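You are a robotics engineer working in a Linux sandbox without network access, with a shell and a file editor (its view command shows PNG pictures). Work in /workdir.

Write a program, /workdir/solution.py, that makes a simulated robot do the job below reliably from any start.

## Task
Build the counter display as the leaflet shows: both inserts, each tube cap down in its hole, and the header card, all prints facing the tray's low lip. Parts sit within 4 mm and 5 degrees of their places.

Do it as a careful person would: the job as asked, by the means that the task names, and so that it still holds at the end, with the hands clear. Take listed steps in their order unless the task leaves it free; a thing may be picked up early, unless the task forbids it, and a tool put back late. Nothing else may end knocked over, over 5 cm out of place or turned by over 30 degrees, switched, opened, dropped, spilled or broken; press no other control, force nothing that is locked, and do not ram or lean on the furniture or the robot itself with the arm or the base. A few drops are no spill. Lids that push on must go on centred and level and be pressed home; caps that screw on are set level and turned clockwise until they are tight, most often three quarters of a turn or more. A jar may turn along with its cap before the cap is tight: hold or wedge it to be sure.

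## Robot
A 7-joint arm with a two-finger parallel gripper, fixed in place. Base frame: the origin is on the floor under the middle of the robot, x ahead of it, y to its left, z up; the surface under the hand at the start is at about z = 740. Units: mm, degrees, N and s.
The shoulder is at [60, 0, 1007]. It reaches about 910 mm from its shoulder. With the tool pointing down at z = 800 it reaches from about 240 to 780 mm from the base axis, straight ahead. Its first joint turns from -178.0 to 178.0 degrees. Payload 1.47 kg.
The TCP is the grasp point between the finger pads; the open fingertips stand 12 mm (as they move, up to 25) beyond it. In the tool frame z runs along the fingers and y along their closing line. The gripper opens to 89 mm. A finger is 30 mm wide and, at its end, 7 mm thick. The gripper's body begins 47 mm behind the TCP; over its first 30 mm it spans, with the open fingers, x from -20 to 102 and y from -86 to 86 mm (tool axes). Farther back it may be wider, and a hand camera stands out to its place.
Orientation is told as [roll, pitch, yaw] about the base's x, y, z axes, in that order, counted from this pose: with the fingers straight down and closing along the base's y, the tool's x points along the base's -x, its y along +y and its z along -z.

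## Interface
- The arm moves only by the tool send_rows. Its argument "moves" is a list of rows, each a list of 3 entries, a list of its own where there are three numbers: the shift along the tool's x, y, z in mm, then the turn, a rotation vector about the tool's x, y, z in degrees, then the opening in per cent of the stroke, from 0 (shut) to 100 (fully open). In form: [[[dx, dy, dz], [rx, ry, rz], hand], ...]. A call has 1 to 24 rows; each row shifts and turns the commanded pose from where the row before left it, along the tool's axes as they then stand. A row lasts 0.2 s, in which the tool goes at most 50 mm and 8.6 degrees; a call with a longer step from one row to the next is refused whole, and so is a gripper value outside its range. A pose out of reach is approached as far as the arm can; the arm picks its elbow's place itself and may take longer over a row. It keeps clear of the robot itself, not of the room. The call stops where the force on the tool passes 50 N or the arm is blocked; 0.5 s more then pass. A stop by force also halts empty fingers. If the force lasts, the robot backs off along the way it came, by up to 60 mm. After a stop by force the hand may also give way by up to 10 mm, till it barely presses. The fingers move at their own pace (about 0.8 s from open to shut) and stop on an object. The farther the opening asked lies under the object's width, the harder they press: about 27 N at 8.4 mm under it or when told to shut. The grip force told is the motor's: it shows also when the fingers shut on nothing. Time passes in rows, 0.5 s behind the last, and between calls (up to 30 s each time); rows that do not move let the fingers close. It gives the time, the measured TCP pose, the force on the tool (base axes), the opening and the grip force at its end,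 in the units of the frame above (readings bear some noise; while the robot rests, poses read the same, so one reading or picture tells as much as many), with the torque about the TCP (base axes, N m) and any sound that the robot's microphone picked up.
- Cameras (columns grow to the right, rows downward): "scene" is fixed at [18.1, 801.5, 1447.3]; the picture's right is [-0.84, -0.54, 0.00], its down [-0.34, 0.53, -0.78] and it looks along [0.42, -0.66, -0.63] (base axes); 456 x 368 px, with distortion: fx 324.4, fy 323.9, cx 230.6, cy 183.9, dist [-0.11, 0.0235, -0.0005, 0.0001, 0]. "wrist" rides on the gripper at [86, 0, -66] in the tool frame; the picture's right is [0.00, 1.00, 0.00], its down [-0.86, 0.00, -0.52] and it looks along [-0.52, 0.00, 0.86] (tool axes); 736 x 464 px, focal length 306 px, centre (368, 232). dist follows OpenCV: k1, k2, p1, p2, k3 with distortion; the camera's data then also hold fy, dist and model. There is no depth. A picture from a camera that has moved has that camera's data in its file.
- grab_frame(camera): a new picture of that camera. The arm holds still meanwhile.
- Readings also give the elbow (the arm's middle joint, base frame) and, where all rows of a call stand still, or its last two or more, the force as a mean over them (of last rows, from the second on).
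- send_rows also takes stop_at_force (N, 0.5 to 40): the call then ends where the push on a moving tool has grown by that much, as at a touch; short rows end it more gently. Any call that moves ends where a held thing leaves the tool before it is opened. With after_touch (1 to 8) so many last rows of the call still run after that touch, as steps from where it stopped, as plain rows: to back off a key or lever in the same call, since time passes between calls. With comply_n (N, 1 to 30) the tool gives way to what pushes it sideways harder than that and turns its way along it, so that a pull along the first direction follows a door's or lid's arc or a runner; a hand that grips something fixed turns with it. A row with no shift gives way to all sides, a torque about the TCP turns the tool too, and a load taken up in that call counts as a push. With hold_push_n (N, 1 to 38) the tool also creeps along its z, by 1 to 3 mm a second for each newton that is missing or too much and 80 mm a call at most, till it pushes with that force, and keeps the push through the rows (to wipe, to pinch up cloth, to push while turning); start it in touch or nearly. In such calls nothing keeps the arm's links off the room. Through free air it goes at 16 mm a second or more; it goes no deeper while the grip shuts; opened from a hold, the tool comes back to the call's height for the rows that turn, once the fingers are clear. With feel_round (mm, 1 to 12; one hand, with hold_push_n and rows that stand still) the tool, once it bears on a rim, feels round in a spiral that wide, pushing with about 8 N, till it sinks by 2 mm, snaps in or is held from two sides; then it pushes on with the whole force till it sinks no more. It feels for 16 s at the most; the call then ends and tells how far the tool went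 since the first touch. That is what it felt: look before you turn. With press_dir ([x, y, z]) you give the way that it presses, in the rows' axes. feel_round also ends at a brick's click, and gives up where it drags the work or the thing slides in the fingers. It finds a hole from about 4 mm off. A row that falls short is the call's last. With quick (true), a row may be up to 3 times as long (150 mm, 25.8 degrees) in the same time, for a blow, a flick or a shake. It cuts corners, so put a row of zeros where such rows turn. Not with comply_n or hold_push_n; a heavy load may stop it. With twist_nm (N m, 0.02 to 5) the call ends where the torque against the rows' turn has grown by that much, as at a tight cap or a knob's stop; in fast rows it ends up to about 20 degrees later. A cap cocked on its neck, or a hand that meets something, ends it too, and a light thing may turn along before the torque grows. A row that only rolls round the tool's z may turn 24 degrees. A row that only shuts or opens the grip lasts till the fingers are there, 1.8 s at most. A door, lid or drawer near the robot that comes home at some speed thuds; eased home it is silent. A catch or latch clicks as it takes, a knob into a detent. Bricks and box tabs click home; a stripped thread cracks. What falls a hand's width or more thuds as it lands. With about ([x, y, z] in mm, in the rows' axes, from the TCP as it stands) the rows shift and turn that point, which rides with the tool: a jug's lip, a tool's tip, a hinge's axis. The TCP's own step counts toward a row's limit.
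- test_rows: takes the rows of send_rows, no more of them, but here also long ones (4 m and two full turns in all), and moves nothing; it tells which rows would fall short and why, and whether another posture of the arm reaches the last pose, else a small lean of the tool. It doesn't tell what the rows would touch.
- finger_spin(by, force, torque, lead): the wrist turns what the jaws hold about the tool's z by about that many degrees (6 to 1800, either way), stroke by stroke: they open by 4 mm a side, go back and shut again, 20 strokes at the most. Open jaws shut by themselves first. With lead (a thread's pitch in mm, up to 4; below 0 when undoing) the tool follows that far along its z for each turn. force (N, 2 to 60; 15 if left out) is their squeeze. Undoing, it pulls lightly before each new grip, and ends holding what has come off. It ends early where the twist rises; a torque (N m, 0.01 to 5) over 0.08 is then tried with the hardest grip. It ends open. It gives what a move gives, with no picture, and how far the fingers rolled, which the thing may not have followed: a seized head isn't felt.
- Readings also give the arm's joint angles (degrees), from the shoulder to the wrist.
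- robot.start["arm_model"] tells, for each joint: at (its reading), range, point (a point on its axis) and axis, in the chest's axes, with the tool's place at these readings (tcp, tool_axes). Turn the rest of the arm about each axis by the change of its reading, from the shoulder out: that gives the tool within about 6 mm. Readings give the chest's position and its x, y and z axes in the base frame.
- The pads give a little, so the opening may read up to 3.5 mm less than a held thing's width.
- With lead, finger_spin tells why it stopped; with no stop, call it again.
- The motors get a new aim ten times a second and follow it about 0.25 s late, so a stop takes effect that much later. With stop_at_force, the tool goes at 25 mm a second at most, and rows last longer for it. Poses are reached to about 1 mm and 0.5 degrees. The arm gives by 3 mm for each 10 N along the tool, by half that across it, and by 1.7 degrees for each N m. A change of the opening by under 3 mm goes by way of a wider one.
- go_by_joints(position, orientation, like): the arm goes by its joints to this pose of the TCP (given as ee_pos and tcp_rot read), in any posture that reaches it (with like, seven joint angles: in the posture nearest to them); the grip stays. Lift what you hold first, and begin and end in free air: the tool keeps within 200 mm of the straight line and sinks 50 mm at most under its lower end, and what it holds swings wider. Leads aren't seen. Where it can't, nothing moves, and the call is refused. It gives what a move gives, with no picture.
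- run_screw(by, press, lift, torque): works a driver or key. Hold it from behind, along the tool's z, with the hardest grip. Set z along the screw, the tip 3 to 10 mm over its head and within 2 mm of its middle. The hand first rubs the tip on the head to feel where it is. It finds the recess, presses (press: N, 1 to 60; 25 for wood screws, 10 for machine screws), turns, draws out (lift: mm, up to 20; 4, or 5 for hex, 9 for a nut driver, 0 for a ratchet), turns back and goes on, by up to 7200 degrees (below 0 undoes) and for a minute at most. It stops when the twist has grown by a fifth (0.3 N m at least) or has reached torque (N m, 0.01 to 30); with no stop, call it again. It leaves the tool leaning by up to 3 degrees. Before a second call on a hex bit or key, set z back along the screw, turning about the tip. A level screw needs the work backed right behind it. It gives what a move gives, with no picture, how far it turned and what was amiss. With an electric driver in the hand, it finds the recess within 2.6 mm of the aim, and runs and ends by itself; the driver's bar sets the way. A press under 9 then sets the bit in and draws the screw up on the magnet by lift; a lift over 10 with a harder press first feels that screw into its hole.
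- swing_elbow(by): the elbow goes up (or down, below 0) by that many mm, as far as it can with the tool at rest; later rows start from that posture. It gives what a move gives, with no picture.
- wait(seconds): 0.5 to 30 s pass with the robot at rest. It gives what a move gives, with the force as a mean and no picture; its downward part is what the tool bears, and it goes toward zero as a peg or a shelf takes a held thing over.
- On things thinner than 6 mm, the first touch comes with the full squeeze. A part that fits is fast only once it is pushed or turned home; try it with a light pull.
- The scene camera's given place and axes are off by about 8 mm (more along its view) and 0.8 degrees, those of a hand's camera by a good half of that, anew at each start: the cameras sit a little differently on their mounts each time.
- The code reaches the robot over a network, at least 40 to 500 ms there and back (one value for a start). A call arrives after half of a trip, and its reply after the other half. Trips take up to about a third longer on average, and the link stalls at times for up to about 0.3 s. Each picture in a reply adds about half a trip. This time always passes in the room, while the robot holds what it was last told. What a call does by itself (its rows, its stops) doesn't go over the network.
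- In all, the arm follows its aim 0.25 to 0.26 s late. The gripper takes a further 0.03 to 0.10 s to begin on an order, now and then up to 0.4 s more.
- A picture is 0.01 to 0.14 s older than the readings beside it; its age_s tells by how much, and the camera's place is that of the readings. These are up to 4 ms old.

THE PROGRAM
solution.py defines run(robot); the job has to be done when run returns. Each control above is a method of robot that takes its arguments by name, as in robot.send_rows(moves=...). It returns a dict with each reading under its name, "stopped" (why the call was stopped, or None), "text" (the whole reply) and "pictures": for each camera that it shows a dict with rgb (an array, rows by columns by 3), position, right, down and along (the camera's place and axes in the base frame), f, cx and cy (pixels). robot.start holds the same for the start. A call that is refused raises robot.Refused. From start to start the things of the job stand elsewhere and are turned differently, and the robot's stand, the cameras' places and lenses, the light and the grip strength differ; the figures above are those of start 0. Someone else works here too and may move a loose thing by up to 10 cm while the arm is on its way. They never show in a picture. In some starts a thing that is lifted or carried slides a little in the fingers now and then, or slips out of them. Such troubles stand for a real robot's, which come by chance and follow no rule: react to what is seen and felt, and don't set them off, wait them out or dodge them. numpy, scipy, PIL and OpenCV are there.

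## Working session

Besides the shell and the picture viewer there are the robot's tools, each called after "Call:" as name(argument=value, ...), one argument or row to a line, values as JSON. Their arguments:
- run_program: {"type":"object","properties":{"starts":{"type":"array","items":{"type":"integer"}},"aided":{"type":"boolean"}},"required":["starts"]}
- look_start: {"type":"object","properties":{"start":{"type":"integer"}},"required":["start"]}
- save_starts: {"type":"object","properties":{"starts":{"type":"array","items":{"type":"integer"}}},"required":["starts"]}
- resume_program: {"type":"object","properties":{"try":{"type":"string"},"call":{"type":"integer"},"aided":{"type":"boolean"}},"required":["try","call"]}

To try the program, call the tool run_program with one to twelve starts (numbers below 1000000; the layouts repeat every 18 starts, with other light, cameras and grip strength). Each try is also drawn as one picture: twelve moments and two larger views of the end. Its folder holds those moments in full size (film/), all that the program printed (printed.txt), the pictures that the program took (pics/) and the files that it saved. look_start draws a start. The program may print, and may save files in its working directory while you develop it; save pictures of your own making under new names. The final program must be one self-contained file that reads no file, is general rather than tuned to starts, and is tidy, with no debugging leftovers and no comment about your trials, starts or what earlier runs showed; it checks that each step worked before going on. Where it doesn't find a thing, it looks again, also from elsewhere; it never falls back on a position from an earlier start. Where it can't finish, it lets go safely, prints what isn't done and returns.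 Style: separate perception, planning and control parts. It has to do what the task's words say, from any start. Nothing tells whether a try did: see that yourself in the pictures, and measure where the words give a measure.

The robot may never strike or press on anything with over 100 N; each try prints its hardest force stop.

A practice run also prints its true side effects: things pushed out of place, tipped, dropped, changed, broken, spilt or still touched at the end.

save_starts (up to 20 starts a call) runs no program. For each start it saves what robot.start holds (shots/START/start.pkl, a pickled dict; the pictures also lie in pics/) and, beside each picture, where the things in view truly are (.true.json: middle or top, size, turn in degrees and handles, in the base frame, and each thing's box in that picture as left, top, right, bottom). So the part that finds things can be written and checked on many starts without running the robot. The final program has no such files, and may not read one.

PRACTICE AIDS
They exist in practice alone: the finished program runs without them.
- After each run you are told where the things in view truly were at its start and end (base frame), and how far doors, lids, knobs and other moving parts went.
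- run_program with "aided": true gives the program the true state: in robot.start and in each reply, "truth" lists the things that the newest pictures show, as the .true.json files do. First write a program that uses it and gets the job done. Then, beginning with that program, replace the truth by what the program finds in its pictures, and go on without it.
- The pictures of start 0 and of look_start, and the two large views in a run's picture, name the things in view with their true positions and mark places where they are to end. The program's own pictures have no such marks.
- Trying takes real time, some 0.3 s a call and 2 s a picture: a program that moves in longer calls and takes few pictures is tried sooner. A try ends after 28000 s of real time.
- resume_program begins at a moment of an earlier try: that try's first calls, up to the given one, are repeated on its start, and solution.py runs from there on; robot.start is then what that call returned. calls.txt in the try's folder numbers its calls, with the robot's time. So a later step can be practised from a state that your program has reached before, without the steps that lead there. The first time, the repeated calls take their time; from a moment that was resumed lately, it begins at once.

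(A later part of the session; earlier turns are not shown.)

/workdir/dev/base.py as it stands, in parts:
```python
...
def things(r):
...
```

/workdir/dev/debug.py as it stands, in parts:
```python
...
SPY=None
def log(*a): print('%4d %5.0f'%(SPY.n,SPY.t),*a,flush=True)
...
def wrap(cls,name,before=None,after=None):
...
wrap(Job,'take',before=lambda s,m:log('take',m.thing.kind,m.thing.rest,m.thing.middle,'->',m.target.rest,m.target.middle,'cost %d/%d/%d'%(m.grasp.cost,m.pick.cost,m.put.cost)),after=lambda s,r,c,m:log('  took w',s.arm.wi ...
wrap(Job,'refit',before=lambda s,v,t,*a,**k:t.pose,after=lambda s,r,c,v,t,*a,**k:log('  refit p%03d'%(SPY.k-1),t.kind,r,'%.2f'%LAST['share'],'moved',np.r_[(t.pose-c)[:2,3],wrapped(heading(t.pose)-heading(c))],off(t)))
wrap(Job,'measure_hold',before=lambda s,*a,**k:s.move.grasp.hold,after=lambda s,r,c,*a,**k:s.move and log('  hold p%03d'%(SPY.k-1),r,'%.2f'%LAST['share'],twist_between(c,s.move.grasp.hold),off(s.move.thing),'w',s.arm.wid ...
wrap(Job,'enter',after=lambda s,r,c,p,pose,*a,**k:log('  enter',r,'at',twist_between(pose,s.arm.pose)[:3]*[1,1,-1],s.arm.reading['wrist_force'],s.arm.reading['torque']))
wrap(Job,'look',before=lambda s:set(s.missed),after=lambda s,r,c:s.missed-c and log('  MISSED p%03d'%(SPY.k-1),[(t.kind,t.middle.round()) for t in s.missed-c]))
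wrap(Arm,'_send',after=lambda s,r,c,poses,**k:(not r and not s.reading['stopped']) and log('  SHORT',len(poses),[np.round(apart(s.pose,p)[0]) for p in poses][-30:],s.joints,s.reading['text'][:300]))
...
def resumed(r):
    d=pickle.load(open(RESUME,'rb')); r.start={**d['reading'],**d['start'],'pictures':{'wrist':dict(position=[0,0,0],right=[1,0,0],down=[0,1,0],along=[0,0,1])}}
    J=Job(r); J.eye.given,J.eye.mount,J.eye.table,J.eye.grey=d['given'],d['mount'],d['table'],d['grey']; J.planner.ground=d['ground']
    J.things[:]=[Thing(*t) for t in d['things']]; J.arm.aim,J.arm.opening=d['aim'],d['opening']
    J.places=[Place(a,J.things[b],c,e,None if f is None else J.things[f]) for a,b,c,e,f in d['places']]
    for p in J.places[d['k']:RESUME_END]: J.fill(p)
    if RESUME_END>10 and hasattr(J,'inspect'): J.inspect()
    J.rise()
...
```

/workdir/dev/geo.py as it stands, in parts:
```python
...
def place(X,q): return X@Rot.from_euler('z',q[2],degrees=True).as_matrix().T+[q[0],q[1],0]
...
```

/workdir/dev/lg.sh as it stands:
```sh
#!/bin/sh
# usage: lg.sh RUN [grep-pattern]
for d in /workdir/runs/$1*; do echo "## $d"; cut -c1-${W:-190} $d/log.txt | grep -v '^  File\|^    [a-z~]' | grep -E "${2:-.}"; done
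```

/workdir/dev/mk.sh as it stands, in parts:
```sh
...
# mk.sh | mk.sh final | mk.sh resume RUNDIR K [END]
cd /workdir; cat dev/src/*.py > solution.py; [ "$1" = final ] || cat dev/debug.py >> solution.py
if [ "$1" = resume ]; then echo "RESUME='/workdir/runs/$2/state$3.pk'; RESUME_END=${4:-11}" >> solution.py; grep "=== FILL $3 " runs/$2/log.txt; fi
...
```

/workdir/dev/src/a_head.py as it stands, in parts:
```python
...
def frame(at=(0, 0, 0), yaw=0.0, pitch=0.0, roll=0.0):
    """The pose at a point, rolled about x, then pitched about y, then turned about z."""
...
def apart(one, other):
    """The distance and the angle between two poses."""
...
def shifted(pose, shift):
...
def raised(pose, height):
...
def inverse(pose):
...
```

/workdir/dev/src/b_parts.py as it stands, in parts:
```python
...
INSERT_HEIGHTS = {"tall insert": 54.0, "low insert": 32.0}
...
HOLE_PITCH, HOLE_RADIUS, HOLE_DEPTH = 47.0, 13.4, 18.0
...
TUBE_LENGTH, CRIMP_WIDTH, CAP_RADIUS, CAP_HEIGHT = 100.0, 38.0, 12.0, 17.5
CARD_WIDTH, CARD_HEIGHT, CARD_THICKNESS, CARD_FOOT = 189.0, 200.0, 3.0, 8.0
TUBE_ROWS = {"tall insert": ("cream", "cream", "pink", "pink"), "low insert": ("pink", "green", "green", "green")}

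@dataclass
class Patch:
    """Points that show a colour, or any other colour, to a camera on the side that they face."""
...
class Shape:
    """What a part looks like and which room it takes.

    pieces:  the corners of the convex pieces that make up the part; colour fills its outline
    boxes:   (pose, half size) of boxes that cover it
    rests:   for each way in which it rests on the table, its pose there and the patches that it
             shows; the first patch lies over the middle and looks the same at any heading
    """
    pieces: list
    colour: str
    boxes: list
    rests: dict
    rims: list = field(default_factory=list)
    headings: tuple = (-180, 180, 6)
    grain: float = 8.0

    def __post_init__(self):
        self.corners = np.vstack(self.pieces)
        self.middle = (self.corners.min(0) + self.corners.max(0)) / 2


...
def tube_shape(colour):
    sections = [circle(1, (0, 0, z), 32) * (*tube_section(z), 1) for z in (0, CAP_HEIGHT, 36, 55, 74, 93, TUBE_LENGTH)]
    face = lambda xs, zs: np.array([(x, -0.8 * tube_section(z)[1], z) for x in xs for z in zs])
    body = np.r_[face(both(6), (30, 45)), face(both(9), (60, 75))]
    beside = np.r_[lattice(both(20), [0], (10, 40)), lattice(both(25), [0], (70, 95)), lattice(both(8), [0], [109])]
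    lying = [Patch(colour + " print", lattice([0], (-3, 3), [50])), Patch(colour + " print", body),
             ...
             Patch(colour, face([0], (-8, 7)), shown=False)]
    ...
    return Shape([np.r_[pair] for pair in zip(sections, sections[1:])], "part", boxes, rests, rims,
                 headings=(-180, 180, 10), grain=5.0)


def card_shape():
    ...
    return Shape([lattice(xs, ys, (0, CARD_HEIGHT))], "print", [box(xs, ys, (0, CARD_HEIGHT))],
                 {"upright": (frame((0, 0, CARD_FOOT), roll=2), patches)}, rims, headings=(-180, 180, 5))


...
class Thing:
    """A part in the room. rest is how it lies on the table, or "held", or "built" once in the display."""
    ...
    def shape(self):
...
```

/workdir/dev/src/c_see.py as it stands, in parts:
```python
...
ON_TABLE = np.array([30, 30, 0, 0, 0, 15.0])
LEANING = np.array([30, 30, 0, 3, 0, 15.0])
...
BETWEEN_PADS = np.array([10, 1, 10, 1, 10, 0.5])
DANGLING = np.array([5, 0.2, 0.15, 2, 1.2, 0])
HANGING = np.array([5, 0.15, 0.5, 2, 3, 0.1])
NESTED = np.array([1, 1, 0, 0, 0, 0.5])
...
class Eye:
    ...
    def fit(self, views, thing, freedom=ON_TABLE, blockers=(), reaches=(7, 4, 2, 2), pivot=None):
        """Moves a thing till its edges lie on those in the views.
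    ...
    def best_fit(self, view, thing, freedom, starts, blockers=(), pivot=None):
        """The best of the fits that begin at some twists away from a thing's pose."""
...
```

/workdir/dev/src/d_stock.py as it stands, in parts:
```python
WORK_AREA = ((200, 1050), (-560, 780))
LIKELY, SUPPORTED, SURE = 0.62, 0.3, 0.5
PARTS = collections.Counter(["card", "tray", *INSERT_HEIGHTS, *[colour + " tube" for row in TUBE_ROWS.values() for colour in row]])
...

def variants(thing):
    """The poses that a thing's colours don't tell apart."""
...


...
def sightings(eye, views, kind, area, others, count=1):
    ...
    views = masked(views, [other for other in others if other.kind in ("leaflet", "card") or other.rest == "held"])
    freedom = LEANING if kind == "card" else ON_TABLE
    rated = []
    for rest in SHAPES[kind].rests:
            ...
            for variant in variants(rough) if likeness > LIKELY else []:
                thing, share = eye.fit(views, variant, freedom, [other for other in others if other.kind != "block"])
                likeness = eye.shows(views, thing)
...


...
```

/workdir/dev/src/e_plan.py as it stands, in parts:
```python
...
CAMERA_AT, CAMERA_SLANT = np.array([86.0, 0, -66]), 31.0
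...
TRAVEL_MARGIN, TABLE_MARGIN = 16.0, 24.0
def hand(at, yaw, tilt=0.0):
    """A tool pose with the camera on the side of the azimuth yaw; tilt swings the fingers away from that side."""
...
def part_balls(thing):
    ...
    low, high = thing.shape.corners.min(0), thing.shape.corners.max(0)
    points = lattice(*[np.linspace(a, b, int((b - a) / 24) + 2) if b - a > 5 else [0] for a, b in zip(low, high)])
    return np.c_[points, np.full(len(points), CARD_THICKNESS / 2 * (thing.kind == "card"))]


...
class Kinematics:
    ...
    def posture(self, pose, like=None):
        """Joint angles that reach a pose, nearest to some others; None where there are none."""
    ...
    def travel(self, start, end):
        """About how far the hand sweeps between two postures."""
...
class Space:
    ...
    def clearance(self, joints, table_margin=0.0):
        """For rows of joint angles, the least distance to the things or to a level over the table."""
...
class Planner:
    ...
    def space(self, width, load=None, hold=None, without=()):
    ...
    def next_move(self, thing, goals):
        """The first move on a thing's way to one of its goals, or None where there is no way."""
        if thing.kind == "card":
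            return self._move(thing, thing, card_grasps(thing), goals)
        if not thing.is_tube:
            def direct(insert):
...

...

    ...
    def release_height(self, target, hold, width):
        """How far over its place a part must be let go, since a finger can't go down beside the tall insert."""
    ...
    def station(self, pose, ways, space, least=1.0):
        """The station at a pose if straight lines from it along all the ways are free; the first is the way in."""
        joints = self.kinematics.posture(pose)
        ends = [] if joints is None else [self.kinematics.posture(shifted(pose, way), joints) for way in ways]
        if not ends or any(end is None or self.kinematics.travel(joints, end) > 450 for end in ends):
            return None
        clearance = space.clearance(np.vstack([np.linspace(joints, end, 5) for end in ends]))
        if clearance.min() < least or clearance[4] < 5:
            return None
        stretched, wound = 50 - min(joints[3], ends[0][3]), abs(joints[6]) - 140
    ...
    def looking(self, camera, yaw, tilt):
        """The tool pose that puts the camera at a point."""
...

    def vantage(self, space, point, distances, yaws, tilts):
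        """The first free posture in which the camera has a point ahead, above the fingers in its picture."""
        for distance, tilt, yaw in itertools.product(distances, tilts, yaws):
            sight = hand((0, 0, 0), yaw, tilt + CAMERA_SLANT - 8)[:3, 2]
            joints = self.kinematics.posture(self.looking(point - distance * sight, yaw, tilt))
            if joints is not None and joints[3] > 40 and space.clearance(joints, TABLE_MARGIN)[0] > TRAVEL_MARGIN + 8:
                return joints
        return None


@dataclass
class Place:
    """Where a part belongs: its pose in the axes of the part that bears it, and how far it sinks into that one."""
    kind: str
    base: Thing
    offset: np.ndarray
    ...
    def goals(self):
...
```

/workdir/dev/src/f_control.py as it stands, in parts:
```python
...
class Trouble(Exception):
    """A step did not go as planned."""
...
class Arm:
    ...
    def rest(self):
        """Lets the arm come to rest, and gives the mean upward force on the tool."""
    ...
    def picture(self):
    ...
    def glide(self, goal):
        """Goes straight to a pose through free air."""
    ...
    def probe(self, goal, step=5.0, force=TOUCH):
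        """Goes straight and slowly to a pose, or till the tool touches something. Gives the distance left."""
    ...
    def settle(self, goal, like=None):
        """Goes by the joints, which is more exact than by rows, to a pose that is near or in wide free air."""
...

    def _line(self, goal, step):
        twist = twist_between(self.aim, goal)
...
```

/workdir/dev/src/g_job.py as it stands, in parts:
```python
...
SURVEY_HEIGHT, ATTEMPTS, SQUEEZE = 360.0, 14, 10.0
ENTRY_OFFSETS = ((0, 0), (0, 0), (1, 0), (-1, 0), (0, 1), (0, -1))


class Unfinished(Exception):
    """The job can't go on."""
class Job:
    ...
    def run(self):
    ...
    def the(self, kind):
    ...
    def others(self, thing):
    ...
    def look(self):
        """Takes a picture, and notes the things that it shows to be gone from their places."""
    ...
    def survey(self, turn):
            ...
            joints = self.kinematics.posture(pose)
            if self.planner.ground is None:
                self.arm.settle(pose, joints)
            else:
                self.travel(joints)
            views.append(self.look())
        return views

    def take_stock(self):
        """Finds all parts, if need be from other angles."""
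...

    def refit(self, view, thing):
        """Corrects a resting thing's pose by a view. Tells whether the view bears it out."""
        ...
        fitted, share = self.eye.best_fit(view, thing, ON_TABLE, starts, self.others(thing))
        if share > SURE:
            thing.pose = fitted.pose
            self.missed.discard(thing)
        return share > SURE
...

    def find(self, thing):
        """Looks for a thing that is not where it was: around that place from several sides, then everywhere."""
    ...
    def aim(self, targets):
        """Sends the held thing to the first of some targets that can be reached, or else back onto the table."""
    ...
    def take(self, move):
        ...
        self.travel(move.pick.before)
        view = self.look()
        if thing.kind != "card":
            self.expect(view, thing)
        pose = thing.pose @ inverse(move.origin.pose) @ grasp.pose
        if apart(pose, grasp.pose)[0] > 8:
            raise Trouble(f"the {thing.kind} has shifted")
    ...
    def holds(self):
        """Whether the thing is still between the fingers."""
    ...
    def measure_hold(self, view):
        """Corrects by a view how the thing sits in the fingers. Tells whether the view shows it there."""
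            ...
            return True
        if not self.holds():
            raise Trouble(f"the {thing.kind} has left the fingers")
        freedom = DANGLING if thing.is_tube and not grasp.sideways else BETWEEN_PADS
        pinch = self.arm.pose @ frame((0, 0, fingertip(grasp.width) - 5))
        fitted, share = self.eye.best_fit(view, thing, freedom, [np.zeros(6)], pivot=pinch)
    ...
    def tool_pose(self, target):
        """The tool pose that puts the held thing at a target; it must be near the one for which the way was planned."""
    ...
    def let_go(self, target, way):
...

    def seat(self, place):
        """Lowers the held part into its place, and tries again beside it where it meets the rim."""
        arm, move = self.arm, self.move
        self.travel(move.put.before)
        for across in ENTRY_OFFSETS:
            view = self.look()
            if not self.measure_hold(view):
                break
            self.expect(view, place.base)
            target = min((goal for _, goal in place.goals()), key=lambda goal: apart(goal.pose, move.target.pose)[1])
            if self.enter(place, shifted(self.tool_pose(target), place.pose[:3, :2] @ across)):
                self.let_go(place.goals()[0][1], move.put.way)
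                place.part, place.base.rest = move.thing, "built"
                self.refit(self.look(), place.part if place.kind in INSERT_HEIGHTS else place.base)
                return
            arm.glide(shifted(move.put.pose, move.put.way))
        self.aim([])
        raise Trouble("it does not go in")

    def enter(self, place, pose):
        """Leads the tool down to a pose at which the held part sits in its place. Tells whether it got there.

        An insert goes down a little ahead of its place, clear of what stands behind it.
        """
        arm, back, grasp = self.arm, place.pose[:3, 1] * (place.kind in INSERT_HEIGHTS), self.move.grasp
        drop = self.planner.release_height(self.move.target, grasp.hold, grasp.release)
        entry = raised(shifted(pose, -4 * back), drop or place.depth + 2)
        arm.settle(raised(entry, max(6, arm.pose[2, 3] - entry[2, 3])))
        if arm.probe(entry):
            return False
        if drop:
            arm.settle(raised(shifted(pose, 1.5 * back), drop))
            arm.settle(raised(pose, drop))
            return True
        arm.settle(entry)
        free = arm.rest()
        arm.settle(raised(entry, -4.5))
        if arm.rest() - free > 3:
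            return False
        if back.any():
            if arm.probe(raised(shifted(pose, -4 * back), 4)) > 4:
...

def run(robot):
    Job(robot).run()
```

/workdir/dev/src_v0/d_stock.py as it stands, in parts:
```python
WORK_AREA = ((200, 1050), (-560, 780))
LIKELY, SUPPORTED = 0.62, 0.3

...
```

View /workdir/view/a.png

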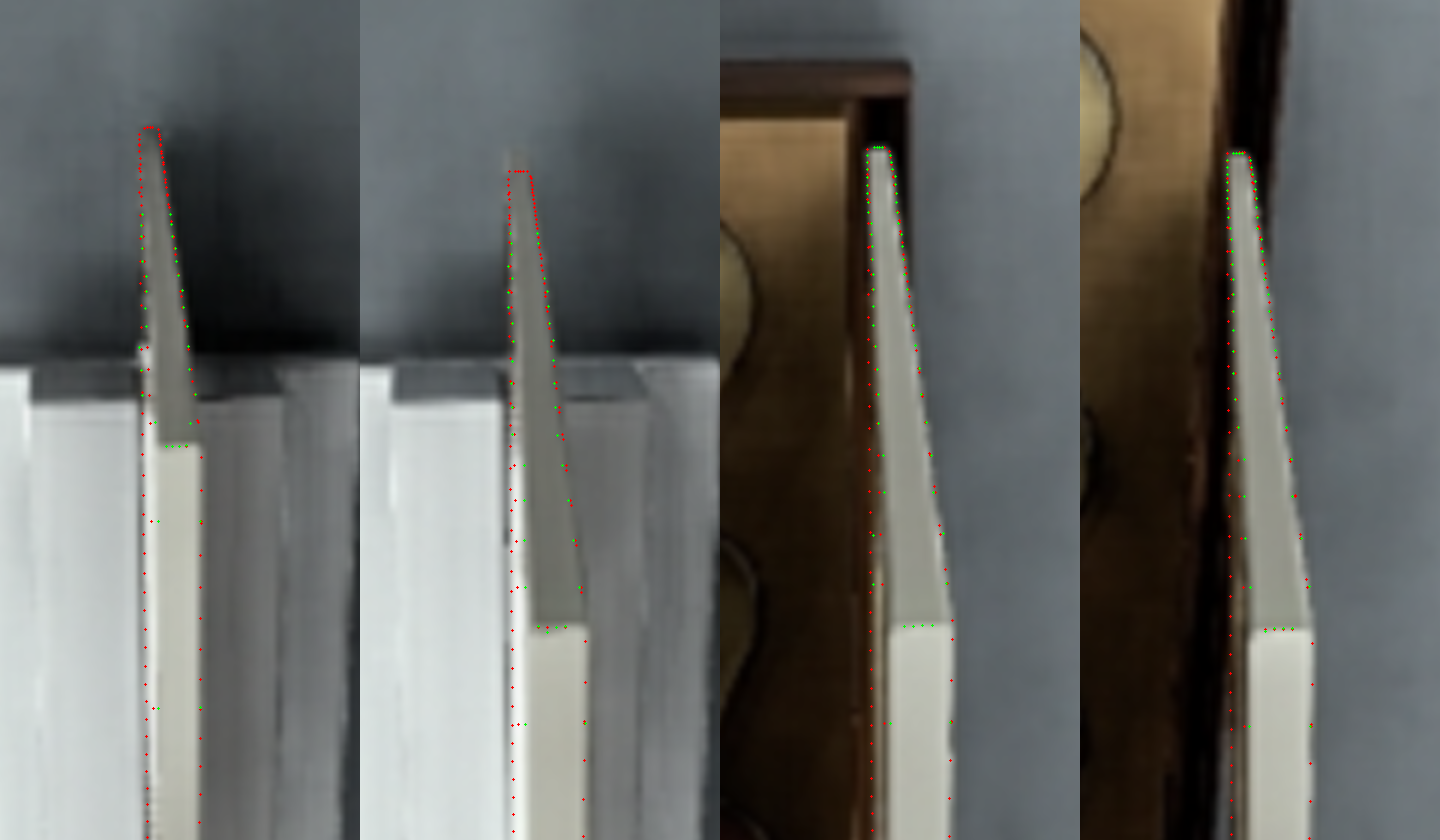

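```bash
cd /workdir && python3 - <<'EOF'
p='dev/src/b_parts.py'; s=open(p).read()
s=s.replace('189.0, 200.0, 3.0, 8.0','189.0, 200.0, 2.8, 8.0')
s=s.replace('''the first patch lies over the middle and looks the same at any heading
''','''the first patch lies over the middle and looks the same at any heading
    sure:    the share of its edges that a close view must show for it to be there
''').replace('''    grain: float = 8.0
''','''    grain: float = 8.0
    sure: float = 0.65
''').replace('headings=(-180, 180, 10), grain=5.0)','headings=(-180, 180, 10), grain=5.0, sure=0.5)').replace('rims, headings=(-180, 180, 5))','rims, headings=(-180, 180, 5), sure=0.3)')
open(p,'w').write(s)
p='dev/src/d_stock.py'; s=open(p).read()
s=s.replace('LIKELY, SUPPORTED, SURE = 0.62, 0.3, 0.5','LIKELY, SUPPORTED = 0.62, 0.3')
open(p,'w').write(s)
p='dev/src/e_plan.py'; s=open(p).read()
s=s.replace('int((b - a) / 24) + 2)','int((b - a) / 18) + 2)')
open(p,'w').write(s)
p='dev/src/f_control.py'; s=open(p).read()
s=s.replace('''    def _line(self''','''    def pinpoint(self, goal, point, within):
        """Settles at a pose till a point that rides with the tool is within a horizontal distance of its place there."""
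        riding, correction = inverse(goal) @ np.r_[point, 1], np.zeros(3)
        for _ in range(6):
            self.settle(shifted(goal, correction))
            force = self.rest()
            error = point - (self.pose @ riding)[:3]
            if np.hypot(*error[:2]) < within:
                break
            correction += 0.6 * error
        return force

    def _line(self''')
open(p,'w').write(s)

p='dev/src/g_job.py'; s=open(p).read()
s=s.replace('''            joints = self.kinematics.posture(pose)
            if self.planner.ground is None:
                self.arm.settle(pose, joints)
            else:
                self.travel(joints)
            views.append(self.look())
''','''            if self.planner.ground is None:
                self.arm.settle(pose, self.kinematics.posture(pose))
            elif (joints := self.planner.first_free(self.space(), [raised(pose, up) for up in (0, 40, 80)])) is not None:
                self.travel(joints)
            else:
                continue
            views.append(self.look())
''')
a=s.index('    def refit('); b=s.index('    def find(')
s=s[:a]+'''    def refit(self, view, thing, freedom=None):
        """Corrects a resting thing's pose by a view. Tells whether the view bears it out."""
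        shifts = (0, HOLE_PITCH, -HOLE_PITCH) if thing.kind in INSERT_HEIGHTS and freedom is None else (0,)
        freedom = standing_freedom(thing) if freedom is None else freedom
        fitted, share = self.eye.best_fit(view, thing, freedom, [(x, 0, 0, 0, 0, 0) for x in shifts], self.others(thing))
        if share > thing.shape.sure:
            thing.pose = fitted.pose
            self.missed.discard(thing)
        return share > thing.shape.sure

    def expect(self, view, thing):
        if not self.refit(view, thing):
            self.missed.add(thing)
            raise Trouble(f"the {thing.kind} is not where it was")

    def track_display(self, view, lead):
        """Corrects the display by a view: as a whole by one of its parts, then the tray and the inserts each a little."""
        before = lead.pose
        self.expect(view, lead)
        change = lead.pose @ inverse(before)
        parts = [self.the("tray"), *[place.part for place in self.places if place.part and place.part is not lead]]
        for part in set(parts) - {lead}:
            part.pose = change @ part.pose
        for part in parts:
            if part is not lead and (part.kind == "tray" or part.kind in INSERT_HEIGHTS):
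                self.refit(view, part, NESTED)

'''+s[b:]
s=s.replace('''        view = self.look()
        if thing.kind != "card":
            self.expect(view, thing)
        pose = thing.pose @ inverse(move.origin.pose) @ grasp.pose
''','''        self.expect(self.look(), thing)
        pose = thing.pose @ inverse(move.origin.pose) @ grasp.pose
''')
s=s.replace('''        if thing.kind == "card":
            return True
        if not self.holds():''','''        if not self.holds():''')
s=s.replace('''        freedom = DANGLING if thing.is_tube and not grasp.sideways else BETWEEN_PADS
''','''        freedom = HANGING if thing.kind == "card" else DANGLING if thing.is_tube and not grasp.sideways else BETWEEN_PADS
''')
s=s.replace('''        if share > SURE:
            thing.pose, grasp.hold = fitted.pose, inverse(self.arm.pose) @ fitted.pose
        return share > SURE''','''        if share > thing.shape.sure:
            thing.pose, grasp.hold = fitted.pose, inverse(self.arm.pose) @ fitted.pose
        return share > thing.shape.sure''')
a=s.index('    def seat('); b=s.index('def run(robot)')
s=s[:a]+'''    def seat(self, place):
        """Lowers the held part into its place, and tries again beside it where it meets the rim."""
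        arm, move = self.arm, self.move
        enter = self.enter_slot if place.kind == "card" else self.enter_hole if move.thing.is_tube else self.enter_well
        lead = self.the("tall insert") if place.kind == "low insert" else place.base
        hover = shifted(move.put.pose, move.put.way - 7 * place.pose[:3, 1] * (place.kind == "card"))
        self.travel(move.put.before)
        for across in SLOT_OFFSETS if place.kind == "card" else ENTRY_OFFSETS:
            if apart(arm.aim, hover)[0] > 3:
                arm.glide(raised(arm.aim, hover[2, 3] - arm.aim[2, 3]))
                arm.settle(hover)
            view = self.look()
            if not self.measure_hold(view):
                break
            self.track_display(view, lead)
            target = min((goal for _, goal in place.goals()), key=lambda goal: apart(goal.pose, move.target.pose)[1])
            if enter(place, shifted(self.tool_pose(target), place.pose[:3, :2] @ across)):
                self.let_go(place.goals()[0][1], move.put.way)
                place.part = move.thing
                self.track_display(self.look(), place.part if place.kind in INSERT_HEIGHTS else lead)
                return
        self.aim([])
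        raise Trouble("it does not go in")

    def dips(self, entry, point, within):
        """Leads the tool down to a pose at which a point of the held part is just over a rim, and then just past it.

        Tells whether nothing was in the way.
        """
        arm = self.arm
        arm.settle(raised(entry, max(6, arm.pose[2, 3] - entry[2, 3])))
        if arm.probe(entry):
            return False
        free = arm.pinpoint(entry, point, within)
        arm.settle(raised(arm.aim, -4.5))
        return arm.rest() - free < 1.8

    def bottoms(self, pose):
        """Pushes the held part down. Tells whether it comes to rest at about the tool pose at which it should."""
        return 2 < self.arm.probe(raised(pose, -6), step=3, force=3) < 10

    def enter_well(self, place, pose):
        """An insert goes down a little ahead of its place, clear of what stands behind it, and then back."""
        arm, back, grasp = self.arm, place.pose[:3, 1], self.move.grasp
        drop = self.planner.release_height(self.move.target, grasp.hold, grasp.release)
        ahead = shifted(pose, -4 * back)
        if drop:
            arm.settle(raised(ahead, max(drop + 6, arm.pose[2, 3] - pose[2, 3])))
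            if arm.probe(raised(ahead, drop)):
                return False
            arm.settle(raised(shifted(pose, 1.5 * back), drop))
            arm.pinpoint(raised(pose, drop), place.pose[:3, 3] + (0, 0, drop), 0.5)
            return True
        entry = raised(ahead, place.depth + 2)
        if not self.dips(entry, (entry @ grasp.hold)[:3, 3], 0.6) or arm.probe(raised(ahead, 4)) > 4:
            return False
        arm.settle(raised(pose, 4))
        return self.bottoms(pose)

    def enter_hole(self, place, pose):
        """A tube goes straight down. Where it meets the rim, that tells how low it hangs in the fingers."""
        arm, grasp, entry = self.arm, self.move.grasp, raised(pose, place.depth + 2)
        if self.dips(entry, (entry @ grasp.hold)[:3, 3], 0.5) and self.bottoms(pose):
            return True
        tube = arm.pose @ grasp.hold
        floors = place.pose[2, 3] + np.array([0, place.depth]) - tube[2, 3]
        grasp.hold = inverse(arm.pose) @ raised(tube, floors[np.abs(floors).argmin()])
        return False

    def enter_slot(self, place, pose):
        """The card goes in with the lower corner on the camera's side first, and is set level in the slot."""
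        arm, hold = self.arm, self.move.grasp.hold
        side = np.sign(hold[0, 0])
        corner = pose @ hold @ frame((side * CARD_WIDTH / 2, 0, 0))
        along = side * corner[:3, 0]
        tipped = corner @ frame(pitch=side * CARD_TIP) @ inverse(corner) @ pose
        start = (0, 0, place.depth + 2) - 4 * along
        if not self.dips(shifted(tipped, start), corner[:3, 3] + start, 0.25):
            return False
        arm.settle(shifted(arm.aim, 5 * along))
        if arm.probe(raised(arm.aim, -12), step=3):
            return False
        arm.settle(raised(pose, place.depth - 12))
        return self.bottoms(pose)


'''+s[b:]
s=s.replace('''ENTRY_OFFSETS = ((0, 0), (0, 0), (1, 0), (-1, 0), (0, 1), (0, -1))
''','''ENTRY_OFFSETS = ((0, 0), (0, 0), (1, 0), (-1, 0), (0, 1), (0, -1))
SLOT_OFFSETS = [(0, across) for across in (0, 0.5, -0.5, 0, 1, -1, 1.5, -1.5)]
CARD_TIP = 3.0
''')
open(p,'w').write(s)
p='dev/src/e_plan.py'; s=open(p).read()
a=s.index('    def vantage('); b=s.index('@dataclass\nclass Place')
s=s[:a]+'''    def vantage(self, space, point, distances, yaws, tilts):
        """The first free posture in which the camera has a point ahead, above the fingers in its picture."""
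        return self.first_free(space, (self.looking(point - distance * hand((0, 0, 0), yaw, tilt + CAMERA_SLANT - 8)[:3, 2],
                                                    yaw, tilt)
                                       for distance, tilt, yaw in itertools.product(distances, tilts, yaws)))

    def first_free(self, space, poses):
        """The posture for the first of some tool poses that is in easy reach and well clear of everything; or None."""
        for joints in map(self.kinematics.posture, poses):
            if joints is not None and joints[3] > 40 and space.clearance(joints, TABLE_MARGIN)[0] > TRAVEL_MARGIN + 8:
                return joints
        return None


'''+s[b:]
open(p,'w').write(s)
p='dev/src/d_stock.py'; s=open(p).read()
s=s.replace('''    freedom = LEANING if kind == "card" else ON_TABLE
''','').replace('eye.fit(views, variant, freedom,','eye.fit(views, variant, standing_freedom(variant),').replace('''def variants(''','''def standing_freedom(thing):
    return LEANING if thing.kind == "card" else ON_TABLE


def variants(''')
open(p,'w').write(s)
p='dev/debug.py'; s=open(p).read()
s=s.replace("wrap(Job,'enter',after=","for _n in ('enter_well','enter_hole','enter_slot'): wrap(Job,_n,after=")
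s=s.replace("wrap(Job,'look',","""wrap(Job,'dips',after=lambda s,r,c,entry,point,within:log('  dips',r,(s.arm.pose@inverse(entry)@np.r_[point,1])[:3]-point,'n',SPY.n-c,s.arm.reading['wrist_force'],s.arm.reading['torque']),before=lambda s,*a:SPY.n)
wrap(Job,'look',""")
s=s.replace("after=lambda s,r,c,v,t,*a,**k:log('  refit","after=lambda s,r,c,v,t,*a,**k:(not a or not r or t.kind=='tray') and log('  refit")
s=s.replace("J.things[:]=[Thing(*t) for t in d['things']];","J.things[:]=[Thing(t[0],t[1],'upright' if t[0]=='tray' else t[2]) for t in d['things']];")
open(p,'w').write(s)
EOF
dev/mk.sh resume 018_start0 10
```

```text
 646   959 === FILL 10 card [ 0.  58.7  4. ]
```

Call:
resume_program(
  try="018_start0",
  call=646,
  aided=true,
)

```text
start 0: the program ran to its end; ended at 1022 s after 62 calls; force stops 0; side effects: none; picture: runs/019_start0/film.png
truly, at the start (base frame, mm): display tray middle [526.0, 145.0, 759.0], turned 89.0 degrees; tall display insert middle [532.0, 418.0, 767.0], turned 97.0 degrees; low display insert middle [425.0, 373.0, 756.0], turned -92.0 degrees; header card middle [622.0, -160.0, 848.0], turned -130.0 degrees; body cream travel tube middle [368.0, 531.0, 748.0], turned -82.0 degrees; body cream travel tube middle [312.0, -141.0, 748.0], turned -85.0 degrees; foot balm travel tube middle [309.0, 340.0, 748.0], turned -90.0 degrees; foot balm travel tube middle [406.0, -322.0, 748.0], turned -64.0 degrees; foot balm travel tube middle [370.0, -8.0, 748.0], turned -85.0 degrees; hand cream travel tube middle [321.0, 442.0, 748.0], turned -92.0 degrees; hand cream travel tube middle [323.0, -220.0, 748.0], turned -78.0 degrees; hand cream travel tube middle [288.0, 200.0, 748.0], turned -103.0 degrees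; slotted block middle [624.0, -162.0, 757.0], turned -130.0 degrees
truly, at the end (base frame, mm): display tray middle [527.0, 146.0, 759.0], turned 89.0 degrees; tall display insert middle [502.0, 146.0, 771.0], turned 89.0 degrees; low display insert middle [561.0, 147.0, 768.0], turned -91.0 degrees; header card middle [467.0, 146.0, 844.0], turned 89.0 degrees; body cream travel tube middle [502.0, 123.0, 830.0], turned 89.0 degrees; body cream travel tube middle [500.0, 76.0, 830.0], turned 89.0 degrees; foot balm travel tube middle [503.0, 216.0, 830.0], turned 93.0 degrees; foot balm travel tube middle [538.0, 76.0, 812.0], turned 88.0 degrees; foot balm travel tube middle [501.0, 170.0, 830.0], turned 91.0 degrees; hand cream travel tube middle [539.0, 172.0, 812.0], turned 99.0 degrees; hand cream travel tube middle [540.0, 219.0, 812.0], turned 88.0 degrees; hand cream travel tube middle [539.0, 124.0, 812.0], turned 88.0 degrees; display leaflet middle [749.0, 293.0, 873.0], turned -81.0 degrees
calls 62 pics 5 sim 1022 real 75 cpu 8
```

```bash
cd /workdir && W=170 dev/lg.sh 019; W=170 dev/lg.sh 018 | awk '$1>=278 && $1<=286'; W=170 dev/lg.sh 018 'refit.*low'; python3 - <<'EOF'
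import cv2
im=cv2.imread('/workdir/runs/019_start0/film.png'); cv2.imwrite('/workdir/view/a.png',im[600:])
EOF
```

```text
## /workdir/runs/019_start0
   0     0 === FILL 10 card [ 0.  58.7  4. ]
   0     0 take card upright [ 622.2 -159.6  848.3] -> built [468.1 145.6 844.4] cost 10/0/20
   1   948   SHORT 1 [np.float64(30.0)] [ 20.8  15.5   2.2 102.6   0.4  60.6 -65.9] time_s: 947.6
ee_pos: [564.7, 215.5, 937.6]
tcp_rot: [0.8, 1.3, -91.3]
wrist_force: [0.5, 0.6, 0.3]
mean force: [0.06, -0.05, 0.05]
torque: [-0.03, 0.03, 0.03]
width: 29.9
grip_force: 0.0
joint angles: [20.8, 15.5, 2.2, 102.6, 0.4, 60.6, -65.9]
elbow: [177.8, 48.4, 1274.1]
joints allow a turn about 
   5   954   refit p000 card True 0.53 moved [-0.5 -1.1  0.4] err [-0.2 -1.   0.3  0.3] tilt 2
  12   960   hold p001 True 0.70 [ 8.   0.5 -1.4  0.1 -1.9 -0.1] err [-2.5 -4.  -1.9  0.3] tilt 2 w 2.8
  12   960   took w 2.8
  19   976   hold p002 True 0.99 [-7.7 -0.2 -0.7 -0.1  1.9 -0. ] err [-0.8  0.2 -2.  -0.1] tilt 2 w 2.8
  19   976   refit p002 tray True 0.81 moved [0.6 1.1 0.3] err [ 0.4 -0.5  0.4  0.1] tilt 0
  19   976   refit p002 tall insert False 0.35 moved [0. 0. 0.] err [-1.1  0.2  0.4 -0. ] tilt 0
  19   976   refit p002 low insert False 0.59 moved [0. 0. 0.] err [-2.  -1.7 -7.6 -0.1] tilt 18
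  31   988   dips True [ 0.  -0.2 -4.3] n 12 [-0.6, -0.6, 0.2] [-0.04, 0.02, 0.02]
  33   990    stop: stopped in row 3: the force on the [468.1, 110.1, 983.3] [-0.7, 0.4, 0.9] [-0.05, 0.01, -0.05] w 2.8
  33   990   enter False at [10.9  0.3 34.1] [-0.7, 0.4, 0.9] [-0.05, 0.01, -0.05]
  37   993   hold p003 True 0.99 [-0.3  0.   0.  -0.   0.1  0.1] err [-0.1 -0.2 -2.1 -0. ] tilt 2 w 2.8
  37   993   refit p003 tray True 0.84 moved [ 0.4 -0.4  0.1] err [ 0.8 -0.8  0.4  0.1] tilt 0
  37   993   refit p003 tall insert False 0.47 moved [0. 0. 0.] err [-0.7 -0.2  0.4  0. ] tilt 0
  37   993   refit p003 low insert False 0.46 moved [0. 0. 0.] err [-1.6 -2.1 -7.6 -0. ] tilt 18
  53  1010   dips True [ 0.3 -0.6 -4.6] n 16 [-1.2, -0.2, 0.0] [-0.04, 0.03, -0.02]
  57  1016    stop: stopped in row 10: the force on th [469.0, 120.8, 946.1] [-0.6, -0.1, 0.3] [-0.05, 0.0, 0.01] w 2.8
  57  1016   enter True at [-0.2 -0.4 -3. ] [-0.6, -0.1, 0.3] [-0.05, 0.0, 0.01]
  61  1020   refit p004 tray True 0.70 moved [-1.5  0.4  0.4] err [-0.7 -0.5  0.4  0.5] tilt 0
  61  1020   refit p004 tall insert False 0.43 moved [0. 0. 0.] err [-2.2 -0.   0.4  0.4] tilt 0
  61  1020   refit p004 low insert False 0.40 moved [0. 0. 0.] err [-3.1 -1.5 -7.6  0.4] tilt 18
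 278   413   hold p061 True 0.82 [-0.2 -0.   0.2 -0.1  0.  -0. ] err [ 0.5  0.1  0.1 -0. ] tilt 0 w 54.9
 278   413   refit p061 tray True 0.99 moved [ 0.2 -0.6 -0. ] err [-0.2 -0.6  0.4 -0.2] tilt 0
 282   418   enter True at [ 0.7  0.1 29.6] [0.3, 0.6, 0.0] [-0.02, 0.02, 0.02]
 286   421   refit p062 low insert True 0.96 moved [-0.2 -0.7  0. ] err [-0.2  0.   0.4 -0.2] tilt 0
 286   421 === FILL 2 cream tube [-70.5   0.   36. ]
 286   421 take cream tube lying [ 311.9 -141.4  748.4] -> upright [ 436.6 -121.4  790.4] cost 2/0/67
## /workdir/runs/018_start0
  79   116   refit p015 low insert True 0.93 moved [-0.4  0.4 -0. ] err [-0.7 -0.   0.4  0.2] tilt 0
 286   421   refit p062 low insert True 0.96 moved [-0.2 -0.7  0. ] err [-0.2  0.   0.4 -0.2] tilt 0
 499   740   refit p086 low insert True 0.98 moved [ 0.6  0.5 -0.1] err [ 0.5  0.6  0.4 -0.3] tilt 0
 510   752   refit p087 low insert True 0.96 moved [-0.2 -0.2  0.1] err [ 0.2  0.4  0.4 -0.3] tilt 0
 545   810   refit p091 low insert True 0.99 moved [0.1 0.  0. ] err [ 0.3  0.4  0.4 -0.2] tilt 0
 556   822   refit p092 low insert True 0.96 moved [-0.   0.1 -0.1] err [ 0.3  0.5  0.4 -0.3] tilt 0
 590   878   refit p096 low insert True 1.00 moved [-0.  -0.1  0.1] err [ 0.3  0.4  0.4 -0.2] tilt 0
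 601   890   refit p097 low insert True 0.97 moved [0.5 0.1 0. ] err [ 0.7  0.5  0.4 -0.2] tilt 0
 635   947   refit p101 low insert True 1.00 moved [-0.3  0.1 -0. ] err [ 0.5  0.6  0.4 -0.3] tilt 0
 646   959   refit p102 low insert True 0.97 moved [-0.1  0.4 -0.1] err [ 0.4 -0.   0.4 -0.3] tilt 0
```

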